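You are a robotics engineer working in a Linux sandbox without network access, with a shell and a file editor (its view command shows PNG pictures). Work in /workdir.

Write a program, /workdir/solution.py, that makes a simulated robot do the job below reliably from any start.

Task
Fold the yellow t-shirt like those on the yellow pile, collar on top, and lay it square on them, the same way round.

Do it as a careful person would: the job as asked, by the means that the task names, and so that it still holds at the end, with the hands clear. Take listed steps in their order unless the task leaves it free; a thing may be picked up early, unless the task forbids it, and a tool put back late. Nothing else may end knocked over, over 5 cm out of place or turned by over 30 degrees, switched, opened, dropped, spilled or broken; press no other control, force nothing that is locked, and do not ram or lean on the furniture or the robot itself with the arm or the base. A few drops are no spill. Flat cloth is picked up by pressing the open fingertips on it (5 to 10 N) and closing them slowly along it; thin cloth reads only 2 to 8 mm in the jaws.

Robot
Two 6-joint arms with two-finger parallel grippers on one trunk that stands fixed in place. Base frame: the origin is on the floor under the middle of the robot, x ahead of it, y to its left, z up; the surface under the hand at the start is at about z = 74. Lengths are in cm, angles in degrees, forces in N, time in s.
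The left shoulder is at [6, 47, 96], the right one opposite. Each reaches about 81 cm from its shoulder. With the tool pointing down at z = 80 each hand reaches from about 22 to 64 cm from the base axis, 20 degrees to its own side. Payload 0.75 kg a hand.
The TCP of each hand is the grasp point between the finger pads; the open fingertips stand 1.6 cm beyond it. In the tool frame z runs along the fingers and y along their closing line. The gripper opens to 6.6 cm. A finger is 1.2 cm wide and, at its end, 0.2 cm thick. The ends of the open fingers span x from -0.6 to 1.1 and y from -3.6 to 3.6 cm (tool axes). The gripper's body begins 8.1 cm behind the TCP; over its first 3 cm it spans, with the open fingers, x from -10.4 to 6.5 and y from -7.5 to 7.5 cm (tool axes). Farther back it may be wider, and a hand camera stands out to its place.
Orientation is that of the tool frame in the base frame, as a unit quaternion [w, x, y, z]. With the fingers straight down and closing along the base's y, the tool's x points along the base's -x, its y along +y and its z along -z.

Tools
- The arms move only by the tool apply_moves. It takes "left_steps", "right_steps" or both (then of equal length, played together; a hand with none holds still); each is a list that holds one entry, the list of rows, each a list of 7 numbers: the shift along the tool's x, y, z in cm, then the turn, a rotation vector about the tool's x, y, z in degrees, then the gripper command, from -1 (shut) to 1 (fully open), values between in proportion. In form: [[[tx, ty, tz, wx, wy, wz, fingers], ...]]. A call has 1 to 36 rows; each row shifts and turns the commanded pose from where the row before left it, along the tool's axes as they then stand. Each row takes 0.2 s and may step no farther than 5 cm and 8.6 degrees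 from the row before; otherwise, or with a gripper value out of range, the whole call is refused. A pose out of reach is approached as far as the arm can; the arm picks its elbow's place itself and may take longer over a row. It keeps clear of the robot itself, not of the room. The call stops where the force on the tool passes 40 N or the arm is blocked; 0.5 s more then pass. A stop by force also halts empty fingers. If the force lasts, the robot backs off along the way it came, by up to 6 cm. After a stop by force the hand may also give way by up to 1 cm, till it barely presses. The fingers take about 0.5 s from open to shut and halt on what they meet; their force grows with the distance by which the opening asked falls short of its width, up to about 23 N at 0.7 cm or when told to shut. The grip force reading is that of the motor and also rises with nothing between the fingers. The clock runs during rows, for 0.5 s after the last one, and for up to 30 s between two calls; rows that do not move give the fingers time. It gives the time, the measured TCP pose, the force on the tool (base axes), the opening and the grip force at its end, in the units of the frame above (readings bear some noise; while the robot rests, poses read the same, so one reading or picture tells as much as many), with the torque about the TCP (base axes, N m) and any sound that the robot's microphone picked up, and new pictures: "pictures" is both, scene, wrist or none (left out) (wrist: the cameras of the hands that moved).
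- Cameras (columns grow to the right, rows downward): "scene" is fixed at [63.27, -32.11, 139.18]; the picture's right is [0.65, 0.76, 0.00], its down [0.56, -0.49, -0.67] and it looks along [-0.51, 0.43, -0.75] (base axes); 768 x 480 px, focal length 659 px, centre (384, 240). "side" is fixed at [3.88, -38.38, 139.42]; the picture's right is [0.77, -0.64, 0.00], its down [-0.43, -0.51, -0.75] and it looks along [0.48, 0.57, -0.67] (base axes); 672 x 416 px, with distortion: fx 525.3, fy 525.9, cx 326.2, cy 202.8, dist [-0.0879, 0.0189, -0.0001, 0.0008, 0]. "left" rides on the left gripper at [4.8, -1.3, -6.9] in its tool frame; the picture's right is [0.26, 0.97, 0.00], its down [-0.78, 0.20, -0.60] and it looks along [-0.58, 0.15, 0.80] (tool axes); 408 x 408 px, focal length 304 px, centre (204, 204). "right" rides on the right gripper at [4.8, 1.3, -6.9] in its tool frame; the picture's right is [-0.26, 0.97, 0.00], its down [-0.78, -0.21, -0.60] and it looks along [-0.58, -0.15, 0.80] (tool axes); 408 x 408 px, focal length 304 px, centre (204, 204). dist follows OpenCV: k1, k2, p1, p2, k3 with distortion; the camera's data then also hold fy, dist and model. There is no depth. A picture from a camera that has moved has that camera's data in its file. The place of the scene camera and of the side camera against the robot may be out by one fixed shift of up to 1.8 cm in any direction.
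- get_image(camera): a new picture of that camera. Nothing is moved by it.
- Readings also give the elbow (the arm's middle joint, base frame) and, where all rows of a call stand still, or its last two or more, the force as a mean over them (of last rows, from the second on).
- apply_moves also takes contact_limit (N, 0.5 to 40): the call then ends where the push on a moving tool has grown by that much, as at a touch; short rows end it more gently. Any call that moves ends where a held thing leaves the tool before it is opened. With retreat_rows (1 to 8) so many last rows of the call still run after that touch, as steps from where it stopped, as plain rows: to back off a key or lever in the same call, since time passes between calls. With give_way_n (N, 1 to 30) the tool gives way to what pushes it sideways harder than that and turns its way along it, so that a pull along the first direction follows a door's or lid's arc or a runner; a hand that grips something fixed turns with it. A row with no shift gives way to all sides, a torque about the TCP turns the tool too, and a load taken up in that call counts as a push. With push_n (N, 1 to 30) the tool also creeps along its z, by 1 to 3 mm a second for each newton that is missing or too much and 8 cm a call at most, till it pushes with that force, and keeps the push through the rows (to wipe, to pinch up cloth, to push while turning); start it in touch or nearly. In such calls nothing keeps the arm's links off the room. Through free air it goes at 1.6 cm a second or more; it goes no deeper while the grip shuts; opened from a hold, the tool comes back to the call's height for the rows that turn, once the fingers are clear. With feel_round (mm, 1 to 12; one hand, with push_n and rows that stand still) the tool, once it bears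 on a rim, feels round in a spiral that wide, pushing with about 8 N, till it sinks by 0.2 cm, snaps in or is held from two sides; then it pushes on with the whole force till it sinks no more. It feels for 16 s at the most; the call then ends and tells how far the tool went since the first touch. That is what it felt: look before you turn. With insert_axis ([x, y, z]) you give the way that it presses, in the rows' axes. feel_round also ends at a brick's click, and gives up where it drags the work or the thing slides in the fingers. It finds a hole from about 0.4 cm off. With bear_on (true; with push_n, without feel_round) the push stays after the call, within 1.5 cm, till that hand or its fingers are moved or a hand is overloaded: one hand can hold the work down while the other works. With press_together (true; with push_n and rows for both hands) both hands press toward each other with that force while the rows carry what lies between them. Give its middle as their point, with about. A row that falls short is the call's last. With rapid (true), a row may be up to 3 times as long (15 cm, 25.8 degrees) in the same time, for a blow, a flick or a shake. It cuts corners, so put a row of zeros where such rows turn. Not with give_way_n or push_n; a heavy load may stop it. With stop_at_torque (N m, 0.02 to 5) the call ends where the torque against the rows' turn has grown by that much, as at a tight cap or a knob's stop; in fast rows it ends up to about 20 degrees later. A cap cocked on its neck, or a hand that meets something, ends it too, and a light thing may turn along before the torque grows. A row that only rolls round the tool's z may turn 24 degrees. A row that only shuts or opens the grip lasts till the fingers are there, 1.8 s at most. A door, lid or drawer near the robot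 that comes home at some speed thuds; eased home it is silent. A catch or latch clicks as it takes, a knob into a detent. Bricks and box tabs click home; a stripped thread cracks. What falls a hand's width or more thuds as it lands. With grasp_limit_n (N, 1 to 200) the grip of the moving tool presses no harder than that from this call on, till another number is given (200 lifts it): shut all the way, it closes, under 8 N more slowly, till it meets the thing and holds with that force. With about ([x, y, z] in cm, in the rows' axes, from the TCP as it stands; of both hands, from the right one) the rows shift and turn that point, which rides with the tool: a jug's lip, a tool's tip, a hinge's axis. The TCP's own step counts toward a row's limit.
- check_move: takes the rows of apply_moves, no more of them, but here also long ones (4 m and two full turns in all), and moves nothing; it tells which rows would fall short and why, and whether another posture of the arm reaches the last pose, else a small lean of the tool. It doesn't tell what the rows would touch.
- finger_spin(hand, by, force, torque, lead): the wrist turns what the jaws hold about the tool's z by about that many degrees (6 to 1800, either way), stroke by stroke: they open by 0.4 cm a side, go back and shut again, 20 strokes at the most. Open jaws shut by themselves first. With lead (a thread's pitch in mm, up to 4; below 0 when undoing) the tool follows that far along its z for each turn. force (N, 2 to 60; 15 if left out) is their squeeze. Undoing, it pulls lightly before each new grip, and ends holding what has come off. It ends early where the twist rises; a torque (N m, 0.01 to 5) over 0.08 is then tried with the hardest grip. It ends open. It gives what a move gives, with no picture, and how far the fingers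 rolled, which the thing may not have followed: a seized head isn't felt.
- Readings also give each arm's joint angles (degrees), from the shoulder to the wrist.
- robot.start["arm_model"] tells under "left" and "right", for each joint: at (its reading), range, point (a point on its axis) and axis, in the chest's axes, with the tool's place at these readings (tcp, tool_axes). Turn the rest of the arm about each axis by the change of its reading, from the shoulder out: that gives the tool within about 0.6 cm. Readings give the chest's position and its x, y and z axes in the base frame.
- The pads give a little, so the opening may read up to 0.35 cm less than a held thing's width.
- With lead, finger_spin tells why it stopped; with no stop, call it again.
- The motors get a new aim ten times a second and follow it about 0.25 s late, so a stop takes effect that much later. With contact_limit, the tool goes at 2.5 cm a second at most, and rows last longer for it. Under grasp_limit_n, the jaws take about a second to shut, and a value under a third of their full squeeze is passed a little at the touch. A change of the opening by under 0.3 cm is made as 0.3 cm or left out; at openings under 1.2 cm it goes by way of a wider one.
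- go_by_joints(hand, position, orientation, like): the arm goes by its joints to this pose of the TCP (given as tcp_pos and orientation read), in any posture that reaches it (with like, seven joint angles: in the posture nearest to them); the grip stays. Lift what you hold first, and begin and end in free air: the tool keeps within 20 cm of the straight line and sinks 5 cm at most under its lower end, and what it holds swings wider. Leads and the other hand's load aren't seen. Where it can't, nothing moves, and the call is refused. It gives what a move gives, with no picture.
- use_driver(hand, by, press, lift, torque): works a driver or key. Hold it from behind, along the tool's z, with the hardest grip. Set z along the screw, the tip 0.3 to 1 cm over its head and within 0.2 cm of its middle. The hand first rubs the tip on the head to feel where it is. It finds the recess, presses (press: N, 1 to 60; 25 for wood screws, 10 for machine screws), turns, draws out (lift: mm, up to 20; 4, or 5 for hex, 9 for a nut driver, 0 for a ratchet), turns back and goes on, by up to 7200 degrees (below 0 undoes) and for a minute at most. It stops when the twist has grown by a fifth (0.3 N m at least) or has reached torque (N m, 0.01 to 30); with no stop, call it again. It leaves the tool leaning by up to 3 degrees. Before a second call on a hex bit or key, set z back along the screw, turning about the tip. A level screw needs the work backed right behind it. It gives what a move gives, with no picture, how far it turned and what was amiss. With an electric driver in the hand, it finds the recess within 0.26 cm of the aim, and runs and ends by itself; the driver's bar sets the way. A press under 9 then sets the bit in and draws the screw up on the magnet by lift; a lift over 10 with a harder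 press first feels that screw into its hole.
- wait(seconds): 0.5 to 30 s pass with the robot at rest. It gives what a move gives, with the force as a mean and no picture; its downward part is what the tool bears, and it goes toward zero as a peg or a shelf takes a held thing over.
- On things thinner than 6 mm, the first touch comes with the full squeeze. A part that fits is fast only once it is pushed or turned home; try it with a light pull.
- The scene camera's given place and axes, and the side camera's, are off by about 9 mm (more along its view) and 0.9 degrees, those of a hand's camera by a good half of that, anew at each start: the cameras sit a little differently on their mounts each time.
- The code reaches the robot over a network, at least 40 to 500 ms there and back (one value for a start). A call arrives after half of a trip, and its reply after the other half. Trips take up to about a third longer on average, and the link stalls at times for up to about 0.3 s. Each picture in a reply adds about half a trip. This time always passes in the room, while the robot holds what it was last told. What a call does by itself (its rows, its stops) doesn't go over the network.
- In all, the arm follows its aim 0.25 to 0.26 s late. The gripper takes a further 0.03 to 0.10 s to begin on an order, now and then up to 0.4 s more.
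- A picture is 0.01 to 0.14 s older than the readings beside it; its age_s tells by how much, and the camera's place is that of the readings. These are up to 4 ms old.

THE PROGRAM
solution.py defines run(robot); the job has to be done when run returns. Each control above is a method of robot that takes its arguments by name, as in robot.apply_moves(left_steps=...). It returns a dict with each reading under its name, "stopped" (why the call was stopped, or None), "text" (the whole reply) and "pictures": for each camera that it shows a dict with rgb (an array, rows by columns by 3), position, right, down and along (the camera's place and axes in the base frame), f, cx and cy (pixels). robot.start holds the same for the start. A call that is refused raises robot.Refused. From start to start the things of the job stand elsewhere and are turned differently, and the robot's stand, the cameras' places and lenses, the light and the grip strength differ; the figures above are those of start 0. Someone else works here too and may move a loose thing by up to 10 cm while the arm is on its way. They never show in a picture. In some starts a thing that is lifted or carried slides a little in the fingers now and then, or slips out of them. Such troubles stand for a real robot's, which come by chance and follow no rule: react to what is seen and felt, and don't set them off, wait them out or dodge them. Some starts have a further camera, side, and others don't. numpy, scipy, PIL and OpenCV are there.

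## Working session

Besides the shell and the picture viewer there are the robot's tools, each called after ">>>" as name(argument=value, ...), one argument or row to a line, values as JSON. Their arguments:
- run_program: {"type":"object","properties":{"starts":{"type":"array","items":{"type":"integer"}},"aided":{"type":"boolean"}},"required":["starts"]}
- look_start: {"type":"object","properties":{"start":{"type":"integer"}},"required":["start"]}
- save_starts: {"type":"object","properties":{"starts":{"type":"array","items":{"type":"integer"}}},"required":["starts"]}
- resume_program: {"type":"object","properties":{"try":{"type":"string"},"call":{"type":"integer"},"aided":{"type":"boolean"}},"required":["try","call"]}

Start 0 reads:
time_s: 0.0
left_tcp_pos: [33.74, 10.13, 97.45]
left_orientation: [-0.005, 0.001, 1.0, 0.006]
left_contact_force: [-0.7, 0.2, -0.2]
left_moment: [-0.03, 0.0, 0.05]
left_grip_width: 6.59
left_finger_force: 0.1
left_joint angles: [53.0, 22.1, 0.0, 75.9, 0.1, 83.0, 52.8]
left_elbow: [16.09, 33.61, 121.61]
right_tcp_pos: [35.93, -21.19, 98.47]
right_orientation: [-0.005, -0.002, 1.0, -0.004]
right_contact_force: [-0.1, 0.6, -0.4]
right_moment: [-0.04, 0.01, 0.01]
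right_grip_width: 6.59
right_finger_force: 0.1
right_joint angles: [40.8, 8.8, 0.0, 93.3, 0.0, 78.7, 40.6]
right_elbow: [13.9, -40.2, 124.71]
chest position: [0.01, -0.01, 95.99]
chest axes: [[1.0, -0.0002, 0.0], [0.0002, 1.0, 0.0], [0.0, 0.0, 1.0]]
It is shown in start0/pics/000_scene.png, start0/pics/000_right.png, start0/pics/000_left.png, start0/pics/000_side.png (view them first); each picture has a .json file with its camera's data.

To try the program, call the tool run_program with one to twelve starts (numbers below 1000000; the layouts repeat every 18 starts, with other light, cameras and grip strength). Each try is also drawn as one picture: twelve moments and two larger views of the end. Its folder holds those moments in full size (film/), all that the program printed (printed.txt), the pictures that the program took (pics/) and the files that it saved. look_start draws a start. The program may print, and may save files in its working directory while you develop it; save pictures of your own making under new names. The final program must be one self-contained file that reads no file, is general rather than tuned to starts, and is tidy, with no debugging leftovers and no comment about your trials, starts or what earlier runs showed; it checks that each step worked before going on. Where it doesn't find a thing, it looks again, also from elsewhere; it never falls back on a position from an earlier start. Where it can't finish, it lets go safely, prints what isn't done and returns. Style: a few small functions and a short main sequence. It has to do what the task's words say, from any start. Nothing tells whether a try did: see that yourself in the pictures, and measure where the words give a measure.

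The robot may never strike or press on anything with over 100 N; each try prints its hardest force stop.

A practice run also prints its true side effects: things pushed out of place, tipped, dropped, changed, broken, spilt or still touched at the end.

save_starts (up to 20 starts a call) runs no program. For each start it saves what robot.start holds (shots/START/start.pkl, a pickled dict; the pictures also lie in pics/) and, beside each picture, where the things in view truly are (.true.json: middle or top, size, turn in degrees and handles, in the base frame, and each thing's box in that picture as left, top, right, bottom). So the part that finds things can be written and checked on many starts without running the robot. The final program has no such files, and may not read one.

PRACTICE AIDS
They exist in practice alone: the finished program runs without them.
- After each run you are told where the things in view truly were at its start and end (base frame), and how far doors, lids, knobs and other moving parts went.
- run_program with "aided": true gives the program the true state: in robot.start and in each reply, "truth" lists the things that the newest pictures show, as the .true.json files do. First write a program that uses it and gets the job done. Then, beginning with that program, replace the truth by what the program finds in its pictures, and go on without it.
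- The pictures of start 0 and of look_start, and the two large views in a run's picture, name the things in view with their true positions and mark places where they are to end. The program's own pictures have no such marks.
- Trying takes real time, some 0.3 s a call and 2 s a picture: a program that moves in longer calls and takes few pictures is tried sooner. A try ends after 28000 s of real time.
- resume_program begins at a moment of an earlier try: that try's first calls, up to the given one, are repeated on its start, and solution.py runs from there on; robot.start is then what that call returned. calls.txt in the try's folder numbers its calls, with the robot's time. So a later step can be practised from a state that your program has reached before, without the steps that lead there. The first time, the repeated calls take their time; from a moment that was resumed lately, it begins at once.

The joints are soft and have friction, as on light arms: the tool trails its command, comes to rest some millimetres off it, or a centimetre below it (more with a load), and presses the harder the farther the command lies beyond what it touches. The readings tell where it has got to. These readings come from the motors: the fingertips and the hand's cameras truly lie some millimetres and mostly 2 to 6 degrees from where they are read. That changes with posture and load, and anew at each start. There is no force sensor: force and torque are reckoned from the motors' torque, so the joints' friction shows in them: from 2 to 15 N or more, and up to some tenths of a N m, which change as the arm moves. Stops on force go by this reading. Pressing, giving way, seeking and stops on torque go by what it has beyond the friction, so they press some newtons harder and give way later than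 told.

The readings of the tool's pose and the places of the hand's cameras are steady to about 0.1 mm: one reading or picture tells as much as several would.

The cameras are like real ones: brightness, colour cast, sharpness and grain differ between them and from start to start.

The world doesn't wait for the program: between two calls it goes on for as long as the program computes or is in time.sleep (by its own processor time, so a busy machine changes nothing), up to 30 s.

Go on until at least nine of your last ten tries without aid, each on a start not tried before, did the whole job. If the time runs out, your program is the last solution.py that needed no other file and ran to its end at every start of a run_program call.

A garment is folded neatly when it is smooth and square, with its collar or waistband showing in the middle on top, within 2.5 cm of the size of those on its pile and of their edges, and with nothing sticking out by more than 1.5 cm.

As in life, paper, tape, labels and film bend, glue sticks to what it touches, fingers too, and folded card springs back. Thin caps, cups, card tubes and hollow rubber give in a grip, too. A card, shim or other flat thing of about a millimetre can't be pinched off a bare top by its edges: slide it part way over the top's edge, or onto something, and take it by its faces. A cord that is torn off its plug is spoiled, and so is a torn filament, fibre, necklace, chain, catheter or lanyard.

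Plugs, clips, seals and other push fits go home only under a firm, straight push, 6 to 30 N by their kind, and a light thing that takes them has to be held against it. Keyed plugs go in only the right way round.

```bash
cd /workdir; ls -laR . | head -50; cat start0/pics/*.json; nproc; free -g; python3 -c "import numpy, scipy, cv2, sys; print(numpy.__version__, scipy.__version__, cv2.__version__, sys.version)"
```

```text
.:
total 16
drwxr-xr-x  4 agent agent 4096 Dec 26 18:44 .
drwxr-xr-x 22 root  root  4096 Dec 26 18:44 ..
drwxr-xr-x  2 agent agent 4096 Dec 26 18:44 pics
drwxr-xr-x  3 agent agent 4096 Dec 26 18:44 start0

./pics:
total 8
drwxr-xr-x 2 agent agent 4096 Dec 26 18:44 .
drwxr-xr-x 4 agent agent 4096 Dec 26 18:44 ..

./start0:
total 12
drwxr-xr-x 3 agent agent 4096 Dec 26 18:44 .
drwxr-xr-x 4 agent agent 4096 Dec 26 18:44 ..
drwxr-xr-x 2 agent agent 4096 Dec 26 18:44 pics

./start0/pics:
total 1552
drwxr-xr-x 2 agent agent   4096 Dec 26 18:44 .
drwxr-xr-x 3 agent agent   4096 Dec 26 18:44 ..
-rw-r--r-- 1 agent agent    195 Jan  1  1970 000_left.json
-rw-r--r-- 1 agent agent 272441 Jan  1  1970 000_left.png
-rw-r--r-- 1 agent agent    197 Jan  1  1970 000_right.json
-rw-r--r-- 1 agent agent 259866 Jan  1  1970 000_right.png
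-rw-r--r-- 1 agent agent    194 Jan  1  1970 000_scene.json
-rw-r--r-- 1 agent agent 581330 Jan  1  1970 000_scene.png
-rw-r--r-- 1 agent agent    274 Jan  1  1970 000_side.json
-rw-r--r-- 1 agent agent 445223 Jan  1  1970 000_side.png
{"position": [29.08, 8.74, 104.35], "right": [-0.2537, 0.9671, 0.0162], "down": [0.7834, 0.1956, 0.5901], "along": [0.5675, 0.1623, -0.8072], "f": 303.6, "cx": 204.0, "cy": 204.0, "age_s": 0.111}{"position": [31.24, -19.88, 105.42], "right": [0.2534, 0.9673, -0.011], "down": [0.7828, -0.1983, 0.5899], "along": [0.5684, -0.158, -0.8074], "f": 303.6, "cx": 204.0, "cy": 204.0, "age_s": 0.109}{"position": [63.27, -32.11, 139.18], "right": [0.6526, 0.7577, 0.0], "down": [0.5648, -0.4865, -0.6666], "along": [-0.505, 0.435, -0.7455], "f": 659.4, "cx": 384.0, "cy": 240.0, "age_s": 0.114}{"position": [3.88, -38.38, 139.42], "right": [0.7679, -0.6406, 0.0], "down": [-0.427, -0.5118, -0.7455], "along": [0.4776, 0.5724, -0.6665], "f": 525.3, "cx": 326.2, "cy": 202.8, "fy": 525.9, "dist": [-0.0879, 0.0189, -0.0001, 0.0008, 0], "model": "radial", "age_s": 0.123}2
               total        used        free      shared  buff/cache   available
Mem:               3           0           3           0           0           3
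Swap:              0           0           0
2.3.5 1.16.1 4.12.0 3.13.15 (main, Aug  5 2026, 12:25:43) [GCC 15.3.0]
```

View /workdir/start0/pics/000_scene.png

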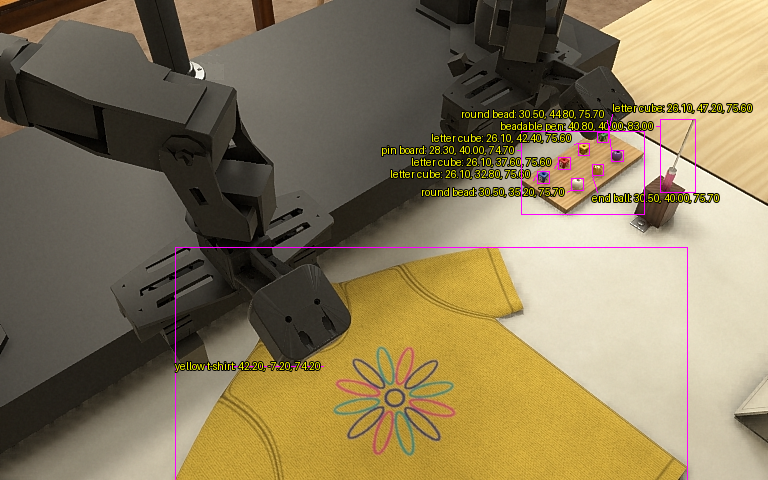

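View /workdir/start0/pics/000_side.png

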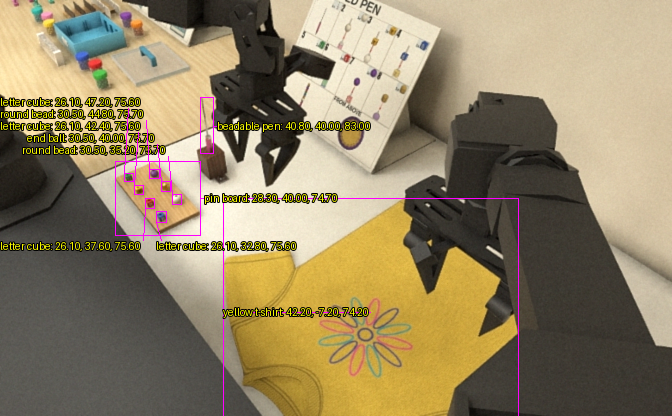

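View /workdir/start0/pics/000_left.png

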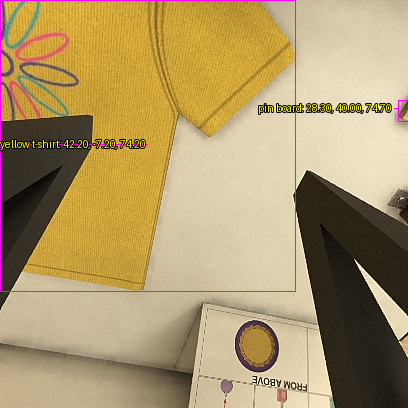

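View /workdir/start0/pics/000_right.png

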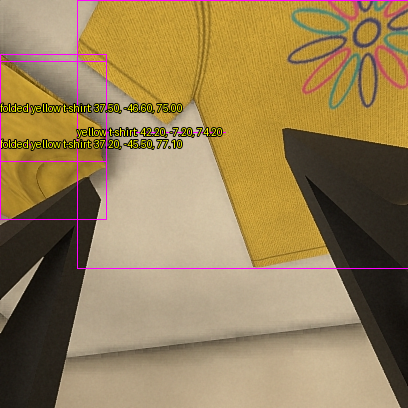

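>>> save_starts(
  starts=[0,1,2,3,4,5,6,7,8,9,10,11,12,13,14,15,16,17],
)

```text
shots/0: start.pkl, pics/000_scene.true.json, pics/000_right.true.json, pics/000_left.true.json, pics/000_side.true.json
shots/1: start.pkl, pics/000_scene.true.json, pics/000_right.true.json, pics/000_left.true.json, pics/000_side.true.json
shots/2: start.pkl, pics/000_scene.true.json, pics/000_right.true.json, pics/000_left.true.json, pics/000_side.true.json
shots/3: start.pkl, pics/000_scene.true.json, pics/000_right.true.json, pics/000_left.true.json, pics/000_side.true.json
shots/4: start.pkl, pics/000_scene.true.json, pics/000_right.true.json, pics/000_left.true.json, pics/000_side.true.json
shots/5: start.pkl, pics/000_scene.true.json, pics/000_right.true.json, pics/000_left.true.json, pics/000_side.true.json
shots/6: start.pkl, pics/000_scene.true.json, pics/000_right.true.json, pics/000_left.true.json, pics/000_side.true.json
shots/7: start.pkl, pics/000_scene.true.json, pics/000_right.true.json, pics/000_left.true.json, pics/000_side.true.json
shots/8: start.pkl, pics/000_scene.true.json, pics/000_right.true.json, pics/000_left.true.json, pics/000_side.true.json
shots/9: start.pkl, pics/000_scene.true.json, pics/000_right.true.json, pics/000_left.true.json, pics/000_side.true.json
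shots/10: start.pkl, pics/000_scene.true.json, pics/000_right.true.json, pics/000_left.true.json, pics/000_side.true.json
shots/11: start.pkl, pics/000_scene.true.json, pics/000_right.true.json, pics/000_left.true.json, pics/000_side.true.json
shots/12: start.pkl, pics/000_scene.true.json, pics/000_right.true.json, pics/000_left.true.json, pics/000_side.true.json
shots/13: start.pkl, pics/000_scene.true.json, pics/000_right.true.json, pics/000_left.true.json, pics/000_side.true.json
shots/14: start.pkl, pics/000_scene.true.json, pics/000_right.true.json, pics/000_left.true.json, pics/000_side.true.json
shots/15: start.pkl, pics/000_scene.true.json, pics/000_right.true.json, pics/000_left.true.json, pics/000_side.true.json
shots/16: start.pkl, pics/000_scene.true.json, pics/000_right.true.json, pics/000_left.true.json, pics/000_side.true.json
shots/17: start.pkl, pics/000_scene.true.json, pics/000_right.true.json, pics/000_left.true.json, pics/000_side.true.json
```

>>> look_start(
  start=1,
)

```text
time_s: 0.0
left_tcp_pos: [37.6, 18.07, 96.94]
left_orientation: [-0.006, 0.002, 1.0, 0.006]
left_contact_force: [0.0, 0.7, 0.2]
left_moment: [-0.03, 0.02, -0.01]
left_grip_width: 6.6
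left_finger_force: 0.1
left_joint angles: [42.5, 15.7, 0.0, 86.5, 0.0, 78.8, 42.2]
left_elbow: [16.2, 37.59, 123.3]
right_tcp_pos: [37.81, -17.54, 97.54]
right_orientation: [-0.005, -0.002, 1.0, -0.006]
right_contact_force: [-0.1, -1.4, 0.1]
right_moment: [0.03, 0.02, -0.01]
right_grip_width: 6.6
right_finger_force: 0.1
right_joint angles: [42.8, 16.5, 0.0, 84.2, 0.0, 80.3, 42.6]
right_elbow: [16.4, -37.29, 123.09]
chest position: [0.0, -0.02, 96.0]
chest axes: [[1.0, -0.0002, 0.0], [0.0002, 1.0, 0.0], [0.0, 0.0, 1.0]]
pictures: runs/002_start1/pics/000_scene.png, runs/002_start1/pics/000_right.png, runs/002_start1/pics/000_left.png, runs/002_start1/pics/000_side.png
```

```bash
cd /workdir; ls shots/0 shots/0/pics; cat shots/0/pics/000_right.true.json; echo; cat shots/0/pics/000_scene.true.json; python3 -c "
import pickle
d=pickle.load(open('shots/0/start.pkl','rb'))
for k,v in d.items():
    if k=='pictures':
        for c,p in v.items(): print(c,{a:(b.shape if a=='rgb' else b) for a,b in p.items()})
    else: print(k,repr(v))
"
```

```text
shots/0:
pics
start.pkl

shots/0/pics:
000_left.json
000_left.png
000_left.true.json
000_right.json
000_right.png
000_right.true.json
000_scene.json
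000_scene.png
000_scene.true.json
000_side.json
000_side.png
000_side.true.json
{"time_s": 0.0, "things": [{"name": "yellow t-shirt", "centre": [42.2, -7.2, 74.2], "corners": [[66.1, -22.8, 74.2], [64.6, 10.4, 74.2], [29.6, 17.4, 74.3], [31.9, -33.0, 74.3]], "top_z": 74.8, "own_corners": [[66.1, -22.8, 74.2], [64.6, 10.4, 74.2], [29.6, 17.4, 74.3], [31.9, -33.0, 74.3]], "lies_open": 1.0, "neck": [21.9, -8.2, 74.2], "box": [77, 0, 408, 268]}, {"name": "folded yellow t-shirt", "centre": [37.2, -45.5, 77.1], "size": [18.9, 22.9, 2.1], "yaw": -57.0, "tilt": 0, "foot_top_z": [76.1, 78.2], "box": [0, 61, 106, 219]}, {"name": "letter cube", "centre": [26.1, 32.8, 75.6], "size": [1.2, 1.2, 1.2], "yaw": -86.0, "tilt": 0, "foot_top_z": [75.0, 76.2]}, {"name": "round bead", "centre": [30.5, 35.2, 75.7], "size": [1.6, 1.6, 1.5], "yaw": -74.0, "tilt": 0, "foot_top_z": [75.0, 76.5]}, {"name": "folded yellow t-shirt", "centre": [37.5, -46.6, 75.0], "size": [18.9, 22.9, 2.1], "yaw": -59.0, "tilt": 0, "foot_top_z": [73.8, 76.2], "box": [0, 54, 106, 161]}, {"name": "beadable pen", "centre": [40.8, 40.0, 83.0], "size": [1.1, 1.3, 16.0], "yaw": -90.0, "tilt": 0, "foot_top_z": [75.0, 91.0]}, {"name": "letter cube", "centre": [26.1, 37.6, 75.6], "size": [1.2, 1.2, 1.2], "yaw": -90.0, "tilt": 0, "foot_top_z": [75.0, 76.2]}, {"name": "end ball", "centre": [30.5, 40.0, 75.7], "size": [1.4, 1.4, 1.5], "yaw": -90.0, "tilt": 0, "foot_top_z": [75.0, 76.5]}, {"name": "pin board", "centre": [28.3, 40.0, 74.7], "size": [19.0, 8.4, 1.4], "yaw": -90.0, "tilt": 0, "foot_top_z": [74.0, 75.4]}, {"name": "letter cube", "centre": [26.1, 42.4, 75.6], "size": [1.2, 1.2, 1.2], "yaw": -94.0, "tilt": 0, "foot_top_z": [75.0, 76.2]}, {"name": "round bead", "centre": [30.5, 44.8, 75.7], "size": [1.6, 1.6, 1.5], "yaw":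 -82.0, "tilt": 0, "foot_top_z": [75.0, 76.5]}, {"name": "letter cube", "centre": [26.1, 47.2, 75.6], "size": [1.2, 1.2, 1.2], "yaw": -98.0, "tilt": 0, "foot_top_z": [75.0, 76.2]}]}
{"time_s": 0.0, "things": [{"name": "yellow t-shirt", "centre": [42.2, -7.2, 74.2], "corners": [[66.1, -22.8, 74.2], [64.6, 10.4, 74.2], [29.6, 17.4, 74.3], [31.9, -33.0, 74.3]], "top_z": 74.8, "own_corners": [[66.1, -22.8, 74.2], [64.6, 10.4, 74.2], [29.6, 17.4, 74.3], [31.9, -33.0, 74.3]], "lies_open": 1.0, "neck": [21.9, -8.2, 74.2], "box": [175, 247, 687, 480]}, {"name": "folded yellow t-shirt", "centre": [37.2, -45.5, 77.1], "size": [18.9, 22.9, 2.1], "yaw": -57.0, "tilt": 0, "foot_top_z": [76.1, 78.2]}, {"name": "letter cube", "centre": [26.1, 32.8, 75.6], "size": [1.2, 1.2, 1.2], "yaw": -86.0, "tilt": 0, "foot_top_z": [75.0, 76.2], "box": [537, 171, 549, 183]}, {"name": "round bead", "centre": [30.5, 35.2, 75.7], "size": [1.6, 1.6, 1.5], "yaw": -74.0, "tilt": 0, "foot_top_z": [75.0, 76.5], "box": [571, 178, 583, 190]}, {"name": "folded yellow t-shirt", "centre": [37.5, -46.6, 75.0], "size": [18.9, 22.9, 2.1], "yaw": -59.0, "tilt": 0, "foot_top_z": [73.8, 76.2]}, {"name": "beadable pen", "centre": [40.8, 40.0, 83.0], "size": [1.1, 1.3, 16.0], "yaw": -90.0, "tilt": 0, "foot_top_z": [75.0, 91.0], "box": [660, 119, 695, 192]}, {"name": "letter cube", "centre": [26.1, 37.6, 75.6], "size": [1.2, 1.2, 1.2], "yaw": -90.0, "tilt": 0, "foot_top_z": [75.0, 76.2], "box": [558, 157, 570, 169]}, {"name": "end ball", "centre": [30.5, 40.0, 75.7], "size": [1.4, 1.4, 1.5], "yaw": -90.0, "tilt": 0, "foot_top_z": [75.0, 76.5], "box": [592, 164, 603, 175]}, {"name": "pin board", "centre": [28.3, 40.0, 74.7], "size": [19.0, 8.4, 1.4], "yaw": -90.0, "tilt": 0, "foot_top_z": [74.0, 75.4], "box": [521, 131, 644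, 214]}, {"name": "letter cube", "centre": [26.1, 42.4, 75.6], "size": [1.2, 1.2, 1.2], "yaw": -94.0, "tilt": 0, "foot_top_z": [75.0, 76.2], "box": [578, 143, 589, 155]}, {"name": "round bead", "centre": [30.5, 44.8, 75.7], "size": [1.6, 1.6, 1.5], "yaw": -82.0, "tilt": 0, "foot_top_z": [75.0, 76.5], "box": [611, 150, 623, 161]}, {"name": "letter cube", "centre": [26.1, 47.2, 75.6], "size": [1.2, 1.2, 1.2], "yaw": -98.0, "tilt": 0, "foot_top_z": [75.0, 76.2], "box": [597, 132, 608, 142]}]}stopped None
text 'time_s: 0.0\nleft_tcp_pos: [33.74, 10.13, 97.45]\nleft_orientation: [-0.005, 0.001, 1.0, 0.006]\nleft_contact_force: [-0.7, 0.2, -0.2]\nleft_moment: [-0.03, 0.0, 0.05]\nleft_grip_width: 6.59\nleft_finger_force: 0.1\nleft_joint angles: [53.0, 22.1, 0.0, 75.9, 0.1, 83.0, 52.8]\nleft_elbow: [16.09, 33.61, 121.61]\nright_tcp_pos: [35.93, -21.19, 98.47]\nright_orientation: [-0.005, -0.002, 1.0, -0.004]\nright_contact_force: [-0.1, 0.6, -0.4]\nright_moment: [-0.04, 0.01, 0.01]\nright_grip_width: 6.59\nright_finger_force: 0.1\nright_joint angles: [40.8, 8.8, 0.0, 93.3, 0.0, 78.7, 40.6]\nright_elbow: [13.9, -40.2, 124.71]\nchest position: [0.01, -0.01, 95.99]\nchest axes: [[1.0, -0.0002, 0.0], [0.0002, 1.0, 0.0], [0.0, 0.0, 1.0]]'
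time_s 0.0
left_tcp_pos [33.74, 10.13, 97.45]
left_orientation [-0.005, 0.001, 1.0, 0.006]
left_contact_force [-0.7, 0.2, -0.2]
left_moment [-0.03, 0.0, 0.05]
left_grip_width 6.59
left_finger_force 0.1
left_joint angles [53.0, 22.1, 0.0, 75.9, 0.1, 83.0, 52.8]
left_elbow [16.09, 33.61, 121.61]
right_tcp_pos [35.93, -21.19, 98.47]
right_orientation [-0.005, -0.002, 1.0, -0.004]
right_contact_force [-0.1, 0.6, -0.4]
right_moment [-0.04, 0.01, 0.01]
right_grip_width 6.59
right_finger_force 0.1
right_joint angles [40.8, 8.8, 0.0, 93.3, 0.0, 78.7, 40.6]
right_elbow [13.9, -40.2, 124.71]
chest position [0.01, -0.01, 95.99]
chest axes [[1.0, -0.0002, 0.0], [0.0002, 1.0, 0.0], [0.0, 0.0, 1.0]]
scene {'position': array([ 63.27, -32.11, 139.18]), 'right': array([0.6526, 0.7577, 0.    ]), 'down': array([ 0.5648, -0.4865, -0.6666]), 'along': array([-0.505 ,  0.435 , -0.7455]), 'f': 659.4, 'cx': 384.0, 'cy': 240.0, 'age_s': 0.114, 'rgb': (480, 768, 3)}
right {'position': array([ 31.24, -19.88, 105.42]), 'right': array([ 0.2534,  0.9673, -0.011 ]), 'down': array([ 0.7828, -0.1983,  0.5899]), 'along': array([ 0.5684, -0.158 , -0.8074]), 'f': 303.6, 'cx': 204.0, 'cy': 204.0, 'age_s': 0.109, 'rgb': (408, 408, 3)}
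left {'position': array([ 29.08,   8.74, 104.35]), 'right': array([-0.2537,  0.9671,  0.0162]), 'down': array([0.7834, 0.1956, 0.5901]), 'along': array([ 0.5675,  0.1623, -0.8072]), 'f': 303.6, 'cx': 204.0, 'cy': 204.0, 'age_s': 0.111, 'rgb': (408, 408, 3)}
side {'position': array([  3.88, -38.38, 139.42]), 'right': array([ 0.7679, -0.6406,  0.    ]), 'down': array([-0.427 , -0.5118, -0.7455]), 'along': array([ 0.4776,  0.5724, -0.6665]), 'f': 525.3, 'cx': 326.2, 'cy': 202.8, 'fy': 525.9, 'dist': array([-0.0879,  0.0189, -0.0001,  0.0008,  0.    ]), 'model': 'radial', 'age_s': 0.123, 'rgb': (416, 672, 3)}
arm_model {'left': {'at': [53.03, 22.06, 0.0, 75.91, 0.08, 83.03, 52.83], 'range': [[-175.0, 175.0], [-104.0, 70.0], [0.0, 0.0], [2.0, 178.0], [-175.0, 175.0], [-105.0, 126.0], [-175.0, 175.0]], 'point': [[6.0, 47.0, -4.8], [6.0, 47.0, 0.0], [6.0, 47.0, 0.0], [16.09, 33.59, 25.57], [28.01, 17.77, 22.8], [33.96, 9.85, 21.41], [33.84, 9.99, 10.94]], 'axis': [[0.0, 0.0, -1.0], [0.7989, 0.6014, 0.0], [0.0, 0.0, 0.0], [0.7989, 0.6014, 0.0], [-0.5956, 0.7912, 0.1386], [0.7988, 0.6016, -0.0015], [0.0116, -0.013, 0.9998]], 'slides': [False, False, False, False, False, False, False], 'tcp': [33.74, 10.11, 1.44], 'tool_axes': [[-0.9999, 0.0023, 0.0108], [0.0025, 0.9999, 0.0129], [-0.0108, 0.013, -0.9999]]}, 'right': {'at': [40.8, 8.8, 0.0, 93.27, 0.0, 78.73, 40.59], 'range': [[-175.0, 175.0], [-104.0, 70.0], [0.0, 0.0], [2.0, 178.0], [-175.0, 175.0], [-105.0, 126.0], [-175.0, 175.0]], 'point': [[6.0, -47.0, -4.81], [6.0, -47.0, 0.0], [6.0, -47.0, 0.0], [13.93, -40.16, 28.74], [28.73, -27.37, 24.55], [36.14, -20.98, 22.46], [36.02, -21.08, 11.99]], 'axis': [[0.0, 0.0, 1.0], [-0.6535, 0.7569, 0.0], [0.0, 0.0, 0.0], [-0.6535, 0.7569, 0.0], [0.7402, 0.639, -0.2091], [-0.6535, 0.7569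, -0.0001], [-0.0106, -0.0092, -0.9999]], 'slides': [False, False, False, False, False, False, False], 'tcp': [35.93, -21.17, 2.49], 'tool_axes': [[-0.9999, -0.0028, 0.0098], [-0.0029, 1.0, -0.0092], [-0.0098, -0.0092, -0.9999]]}}
```

```bash
cd /workdir; mkdir -p dev; cat > dev/mont.py <<'E'
import pickle,cv2,numpy as np,json,glob
for g in range(3):
    rows=[]
    for s in range(g*6,g*6+6):
        d=pickle.load(open(f'shots/{s}/start.pkl','rb'))
        ims=[]
        for c in ['scene','side','right','left']:
            if c in d['pictures']:
                im=d['pictures'][c]['rgb']; im=cv2.resize(im,(int(im.shape[1]*280/im.shape[0]),280),interpolation=cv2.INTER_AREA)
            else: im=np.zeros((280,452,3),np.uint8)
            ims.append(im)
        r=np.hstack(ims); r=cv2.resize(r,(1460,280)); cv2.putText(r,str(s),(5,25),0,1,(255,0,0),2); rows.append(r)
    cv2.imwrite(f'dev/m{g}.png',np.vstack(rows)[:,:,::-1])
for s in range(18):
    T={}
    for f in glob.glob(f'shots/{s}/pics/*.true.json'):
        j=json.load(open(f))
        for t in (j if isinstance(j,list) else j.get('things',[])):
            t=dict(t); t.pop('box',None)
            T[json.dumps(t)]=1
    print(s)
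    for k in T:
        if 'shirt' in k or 'fold' in k: print('   ',k)
E
python3 dev/mont.py
```

```text
0
    {"name": "yellow t-shirt", "centre": [42.2, -7.2, 74.2], "corners": [[66.1, -22.8, 74.2], [64.6, 10.4, 74.2], [29.6, 17.4, 74.3], [31.9, -33.0, 74.3]], "top_z": 74.8, "own_corners": [[66.1, -22.8, 74.2], [64.6, 10.4, 74.2], [29.6, 17.4, 74.3], [31.9, -33.0, 74.3]], "lies_open": 1.0, "neck": [21.9, -8.2, 74.2]}
    {"name": "folded yellow t-shirt", "centre": [37.2, -45.5, 77.1], "size": [18.9, 22.9, 2.1], "yaw": -57.0, "tilt": 0, "foot_top_z": [76.1, 78.2]}
    {"name": "folded yellow t-shirt", "centre": [37.5, -46.6, 75.0], "size": [18.9, 22.9, 2.1], "yaw": -59.0, "tilt": 0, "foot_top_z": [73.8, 76.2]}
1
    {"name": "yellow t-shirt", "centre": [41.7, 2.0, 74.2], "corners": [[65.7, -13.5, 74.2], [63.9, 19.8, 74.2], [28.9, 26.6, 74.3], [31.5, -23.8, 74.3]], "top_z": 74.8, "own_corners": [[65.7, -13.5, 74.2], [63.9, 19.8, 74.2], [28.9, 26.6, 74.3], [31.5, -23.8, 74.3]], "lies_open": 1.0, "neck": [21.4, 0.9, 74.2]}
    {"name": "folded yellow t-shirt", "centre": [42.4, -41.2, 77.1], "size": [18.9, 22.9, 2.1], "yaw": -121.0, "tilt": 0, "foot_top_z": [76.1, 78.2]}
    {"name": "folded yellow t-shirt", "centre": [41.7, -41.4, 75.0], "size": [18.9, 22.9, 2.1], "yaw": -124.0, "tilt": 0, "foot_top_z": [73.8, 76.2]}
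2
    {"name": "yellow t-shirt", "centre": [41.7, 2.0, 74.2], "corners": [[65.7, -13.4, 74.2], [63.9, 19.8, 74.2], [28.9, 26.6, 74.3], [31.5, -23.8, 74.3]], "top_z": 74.8, "own_corners": [[65.7, -13.4, 74.2], [63.9, 19.8, 74.2], [28.9, 26.6, 74.3], [31.5, -23.8, 74.3]], "lies_open": 1.0, "neck": [21.4, 0.9, 74.2]}
    {"name": "folded yellow t-shirt", "centre": [34.1, -44.0, 77.1], "size": [18.9, 22.9, 2.1], "yaw": -75.0, "tilt": 0, "foot_top_z": [76.1, 78.2]}
    {"name": "folded yellow t-shirt", "centre": [34.3, -44.3, 75.0], "size": [18.9, 22.9, 2.1], "yaw": -77.0, "tilt": 0, "foot_top_z": [73.8, 76.2]}
3
    {"name": "yellow t-shirt", "centre": [41.7, -3.0, 74.2], "corners": [[65.7, -18.5, 74.2], [63.9, 14.8, 74.2], [28.9, 21.6, 74.3], [31.5, -28.8, 74.3]], "top_z": 74.8, "own_corners": [[65.7, -18.5, 74.2], [63.9, 14.8, 74.2], [28.9, 21.6, 74.3], [31.5, -28.8, 74.3]], "lies_open": 1.0, "neck": [21.4, -4.1, 74.2]}
    {"name": "folded yellow t-shirt", "centre": [44.6, -45.1, 77.1], "size": [18.9, 22.9, 2.1], "yaw": -113.0, "tilt": 0, "foot_top_z": [76.1, 78.2]}
    {"name": "folded yellow t-shirt", "centre": [44.0, -45.3, 75.0], "size": [18.9, 22.9, 2.1], "yaw": -115.0, "tilt": 0, "foot_top_z": [73.8, 76.2]}
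4
    {"name": "yellow t-shirt", "centre": [46.7, -8.0, 74.2], "corners": [[70.7, -23.4, 74.2], [68.9, 9.8, 74.2], [33.9, 16.6, 74.3], [36.5, -33.8, 74.3]], "top_z": 74.8, "own_corners": [[70.7, -23.4, 74.2], [68.9, 9.8, 74.2], [33.9, 16.6, 74.3], [36.5, -33.8, 74.3]], "lies_open": 1.0, "neck": [26.4, -9.1, 74.2]}
    {"name": "folded yellow t-shirt", "centre": [57.6, -51.8, 77.1], "size": [18.9, 22.9, 2.1], "yaw": -117.0, "tilt": 0, "foot_top_z": [76.1, 78.2]}
    {"name": "folded yellow t-shirt", "centre": [56.9, -52.0, 75.0], "size": [18.9, 22.9, 2.1], "yaw": -119.0, "tilt": 0, "foot_top_z": [73.8, 76.2]}
5
    {"name": "yellow t-shirt", "centre": [41.7, 2.0, 74.2], "corners": [[65.7, -13.5, 74.2], [63.9, 19.8, 74.2], [28.9, 26.6, 74.3], [31.5, -23.8, 74.3]], "top_z": 74.8, "own_corners": [[65.7, -13.5, 74.2], [63.9, 19.8, 74.2], [28.9, 26.6, 74.3], [31.5, -23.8, 74.3]], "lies_open": 1.0, "neck": [21.4, 0.9, 74.2]}
    {"name": "folded yellow t-shirt", "centre": [38.7, -43.3, 77.1], "size": [18.9, 22.9, 2.1], "yaw": -117.0, "tilt": 0, "foot_top_z": [76.1, 78.2]}
    {"name": "folded yellow t-shirt", "centre": [38.1, -43.5, 75.0], "size": [18.9, 22.9, 2.1], "yaw": -120.0, "tilt": 0, "foot_top_z": [73.8, 76.2]}
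6
    {"name": "yellow t-shirt", "centre": [41.7, 2.0, 74.2], "corners": [[65.7, -13.5, 74.2], [63.9, 19.8, 74.2], [28.9, 26.6, 74.3], [31.5, -23.8, 74.3]], "top_z": 74.8, "own_corners": [[65.7, -13.5, 74.2], [63.9, 19.8, 74.2], [28.9, 26.6, 74.3], [31.5, -23.8, 74.3]], "lies_open": 1.0, "neck": [21.4, 0.9, 74.2]}
7
    {"name": "yellow t-shirt", "centre": [41.7, 2.0, 74.2], "corners": [[65.7, -13.5, 74.2], [63.9, 19.8, 74.2], [28.9, 26.6, 74.3], [31.5, -23.8, 74.3]], "top_z": 74.8, "own_corners": [[65.7, -13.5, 74.2], [63.9, 19.8, 74.2], [28.9, 26.6, 74.3], [31.5, -23.8, 74.3]], "lies_open": 1.0, "neck": [21.4, 0.9, 74.2]}
8
    {"name": "yellow t-shirt", "centre": [41.7, 2.0, 74.2], "corners": [[65.7, -13.5, 74.2], [63.9, 19.8, 74.2], [28.9, 26.6, 74.3], [31.5, -23.8, 74.3]], "top_z": 74.8, "own_corners": [[65.7, -13.5, 74.2], [63.9, 19.8, 74.2], [28.9, 26.6, 74.3], [31.5, -23.8, 74.3]], "lies_open": 1.0, "neck": [21.4, 0.9, 74.2]}
9
    {"name": "yellow t-shirt", "centre": [41.7, 2.0, 74.2], "corners": [[65.7, -13.5, 74.2], [63.9, 19.8, 74.2], [28.9, 26.6, 74.3], [31.5, -23.8, 74.3]], "top_z": 74.8, "own_corners": [[65.7, -13.5, 74.2], [63.9, 19.8, 74.2], [28.9, 26.6, 74.3], [31.5, -23.8, 74.3]], "lies_open": 1.0, "neck": [21.4, 0.9, 74.2]}
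    {"name": "folded yellow t-shirt", "centre": [44.9, -42.2, 77.1], "size": [18.9, 22.9, 2.1], "yaw": -114.0, "tilt": 0, "foot_top_z": [76.1, 78.2]}
    {"name": "folded yellow t-shirt", "centre": [44.3, -42.4, 75.0], "size": [18.9, 22.9, 2.1], "yaw": -117.0, "tilt": 0, "foot_top_z": [73.8, 76.2]}
10
    {"name": "yellow t-shirt", "centre": [41.7, 2.0, 74.2], "corners": [[65.7, -13.5, 74.2], [63.9, 19.8, 74.2], [28.9, 26.6, 74.3], [31.5, -23.8, 74.3]], "top_z": 74.8, "own_corners": [[65.7, -13.5, 74.2], [63.9, 19.8, 74.2], [28.9, 26.6, 74.3], [31.5, -23.8, 74.3]], "lies_open": 1.0, "neck": [21.4, 0.9, 74.2]}
    {"name": "folded yellow t-shirt", "centre": [37.8, -45.2, 77.1], "size": [18.9, 22.9, 2.1], "yaw": -109.0, "tilt": 0, "foot_top_z": [76.1, 78.2]}
    {"name": "folded yellow t-shirt", "centre": [37.3, -45.8, 75.0], "size": [18.9, 22.9, 2.1], "yaw": -111.0, "tilt": 0, "foot_top_z": [73.8, 76.2]}
11
    {"name": "yellow t-shirt", "centre": [46.7, -8.0, 74.2], "corners": [[70.7, -23.4, 74.2], [68.9, 9.8, 74.2], [33.9, 16.6, 74.3], [36.5, -33.8, 74.3]], "top_z": 74.8, "own_corners": [[70.7, -23.4, 74.2], [68.9, 9.8, 74.2], [33.9, 16.6, 74.3], [36.5, -33.8, 74.3]], "lies_open": 1.0, "neck": [26.4, -9.1, 74.2]}
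    {"name": "folded yellow t-shirt", "centre": [58.3, -47.7, 77.1], "size": [18.9, 22.9, 2.1], "yaw": -89.0, "tilt": 0, "foot_top_z": [76.1, 78.2]}
    {"name": "folded yellow t-shirt", "centre": [58.2, -48.5, 75.0], "size": [18.9, 22.9, 2.1], "yaw": -91.0, "tilt": 0, "foot_top_z": [73.8, 76.2]}
12
    {"name": "yellow t-shirt", "centre": [41.7, 2.0, 74.2], "corners": [[65.7, -13.5, 74.2], [63.9, 19.8, 74.2], [28.9, 26.6, 74.3], [31.5, -23.8, 74.3]], "top_z": 74.8, "own_corners": [[65.7, -13.5, 74.2], [63.9, 19.8, 74.2], [28.9, 26.6, 74.3], [31.5, -23.8, 74.3]], "lies_open": 1.0, "neck": [21.4, 0.9, 74.2]}
    {"name": "folded yellow t-shirt", "centre": [41.6, -41.2, 77.1], "size": [18.9, 22.9, 2.1], "yaw": -82.0, "tilt": 0, "foot_top_z": [76.1, 78.2]}
    {"name": "folded yellow t-shirt", "centre": [41.8, -41.4, 75.0], "size": [18.9, 22.9, 2.1], "yaw": -84.0, "tilt": 0, "foot_top_z": [73.8, 76.2]}
13
    {"name": "yellow t-shirt", "centre": [41.7, 2.0, 74.2], "corners": [[65.7, -13.5, 74.2], [63.9, 19.8, 74.2], [28.9, 26.6, 74.3], [31.5, -23.8, 74.3]], "top_z": 74.8, "own_corners": [[65.7, -13.5, 74.2], [63.9, 19.8, 74.2], [28.9, 26.6, 74.3], [31.5, -23.8, 74.3]], "lies_open": 1.0, "neck": [21.4, 0.9, 74.2]}
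    {"name": "folded yellow t-shirt", "centre": [35.8, -37.7, 77.1], "size": [18.9, 22.9, 2.1], "yaw": -58.0, "tilt": 0, "foot_top_z": [76.1, 78.2]}
    {"name": "folded yellow t-shirt", "centre": [36.1, -38.9, 75.0], "size": [18.9, 22.9, 2.1], "yaw": -61.0, "tilt": 0, "foot_top_z": [73.8, 76.2]}
14
    {"name": "yellow t-shirt", "centre": [41.7, 2.0, 74.2], "corners": [[65.7, -13.5, 74.2], [63.9, 19.8, 74.2], [28.9, 26.6, 74.3], [31.5, -23.8, 74.3]], "top_z": 74.8, "own_corners": [[65.7, -13.5, 74.2], [63.9, 19.8, 74.2], [28.9, 26.6, 74.3], [31.5, -23.8, 74.3]], "lies_open": 1.0, "neck": [21.4, 0.9, 74.2]}
    {"name": "folded yellow t-shirt", "centre": [37.1, -38.7, 77.1], "size": [18.9, 22.9, 2.1], "yaw": -88.0, "tilt": 0, "foot_top_z": [76.1, 78.2]}
15
    {"name": "yellow t-shirt", "centre": [41.7, 2.0, 74.2], "corners": [[65.7, -13.4, 74.2], [63.9, 19.8, 74.2], [28.9, 26.6, 74.3], [31.5, -23.8, 74.3]], "top_z": 74.8, "own_corners": [[65.7, -13.4, 74.2], [63.9, 19.8, 74.2], [28.9, 26.6, 74.3], [31.5, -23.8, 74.3]], "lies_open": 1.0, "neck": [21.4, 0.9, 74.2]}
16
    {"name": "yellow t-shirt", "centre": [41.7, -3.0, 74.2], "corners": [[65.7, -18.5, 74.2], [63.9, 14.8, 74.2], [28.9, 21.6, 74.3], [31.5, -28.8, 74.3]], "top_z": 74.8, "own_corners": [[65.7, -18.5, 74.2], [63.9, 14.8, 74.2], [28.9, 21.6, 74.3], [31.5, -28.8, 74.3]], "lies_open": 1.0, "neck": [21.4, -4.1, 74.2]}
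    {"name": "folded yellow t-shirt", "centre": [39.0, -47.8, 77.1], "size": [18.9, 22.9, 2.1], "yaw": -103.0, "tilt": 0, "foot_top_z": [76.1, 78.2]}
17
    {"name": "yellow t-shirt", "centre": [41.7, -3.0, 74.2], "corners": [[65.7, -18.5, 74.2], [63.9, 14.8, 74.2], [28.9, 21.6, 74.3], [31.5, -28.8, 74.3]], "top_z": 74.8, "own_corners": [[65.7, -18.5, 74.2], [63.9, 14.8, 74.2], [28.9, 21.6, 74.3], [31.5, -28.8, 74.3]], "lies_open": 1.0, "neck": [21.4, -4.1, 74.2]}
    {"name": "folded yellow t-shirt", "centre": [36.3, -45.0, 77.1], "size": [18.9, 22.9, 2.1], "yaw": -118.0, "tilt": 0, "foot_top_z": [76.1, 78.2]}
    {"name": "folded yellow t-shirt", "centre": [35.6, -45.2, 75.0], "size": [18.9, 22.9, 2.1], "yaw": -120.0, "tilt": 0, "foot_top_z": [73.8, 76.2]}
```

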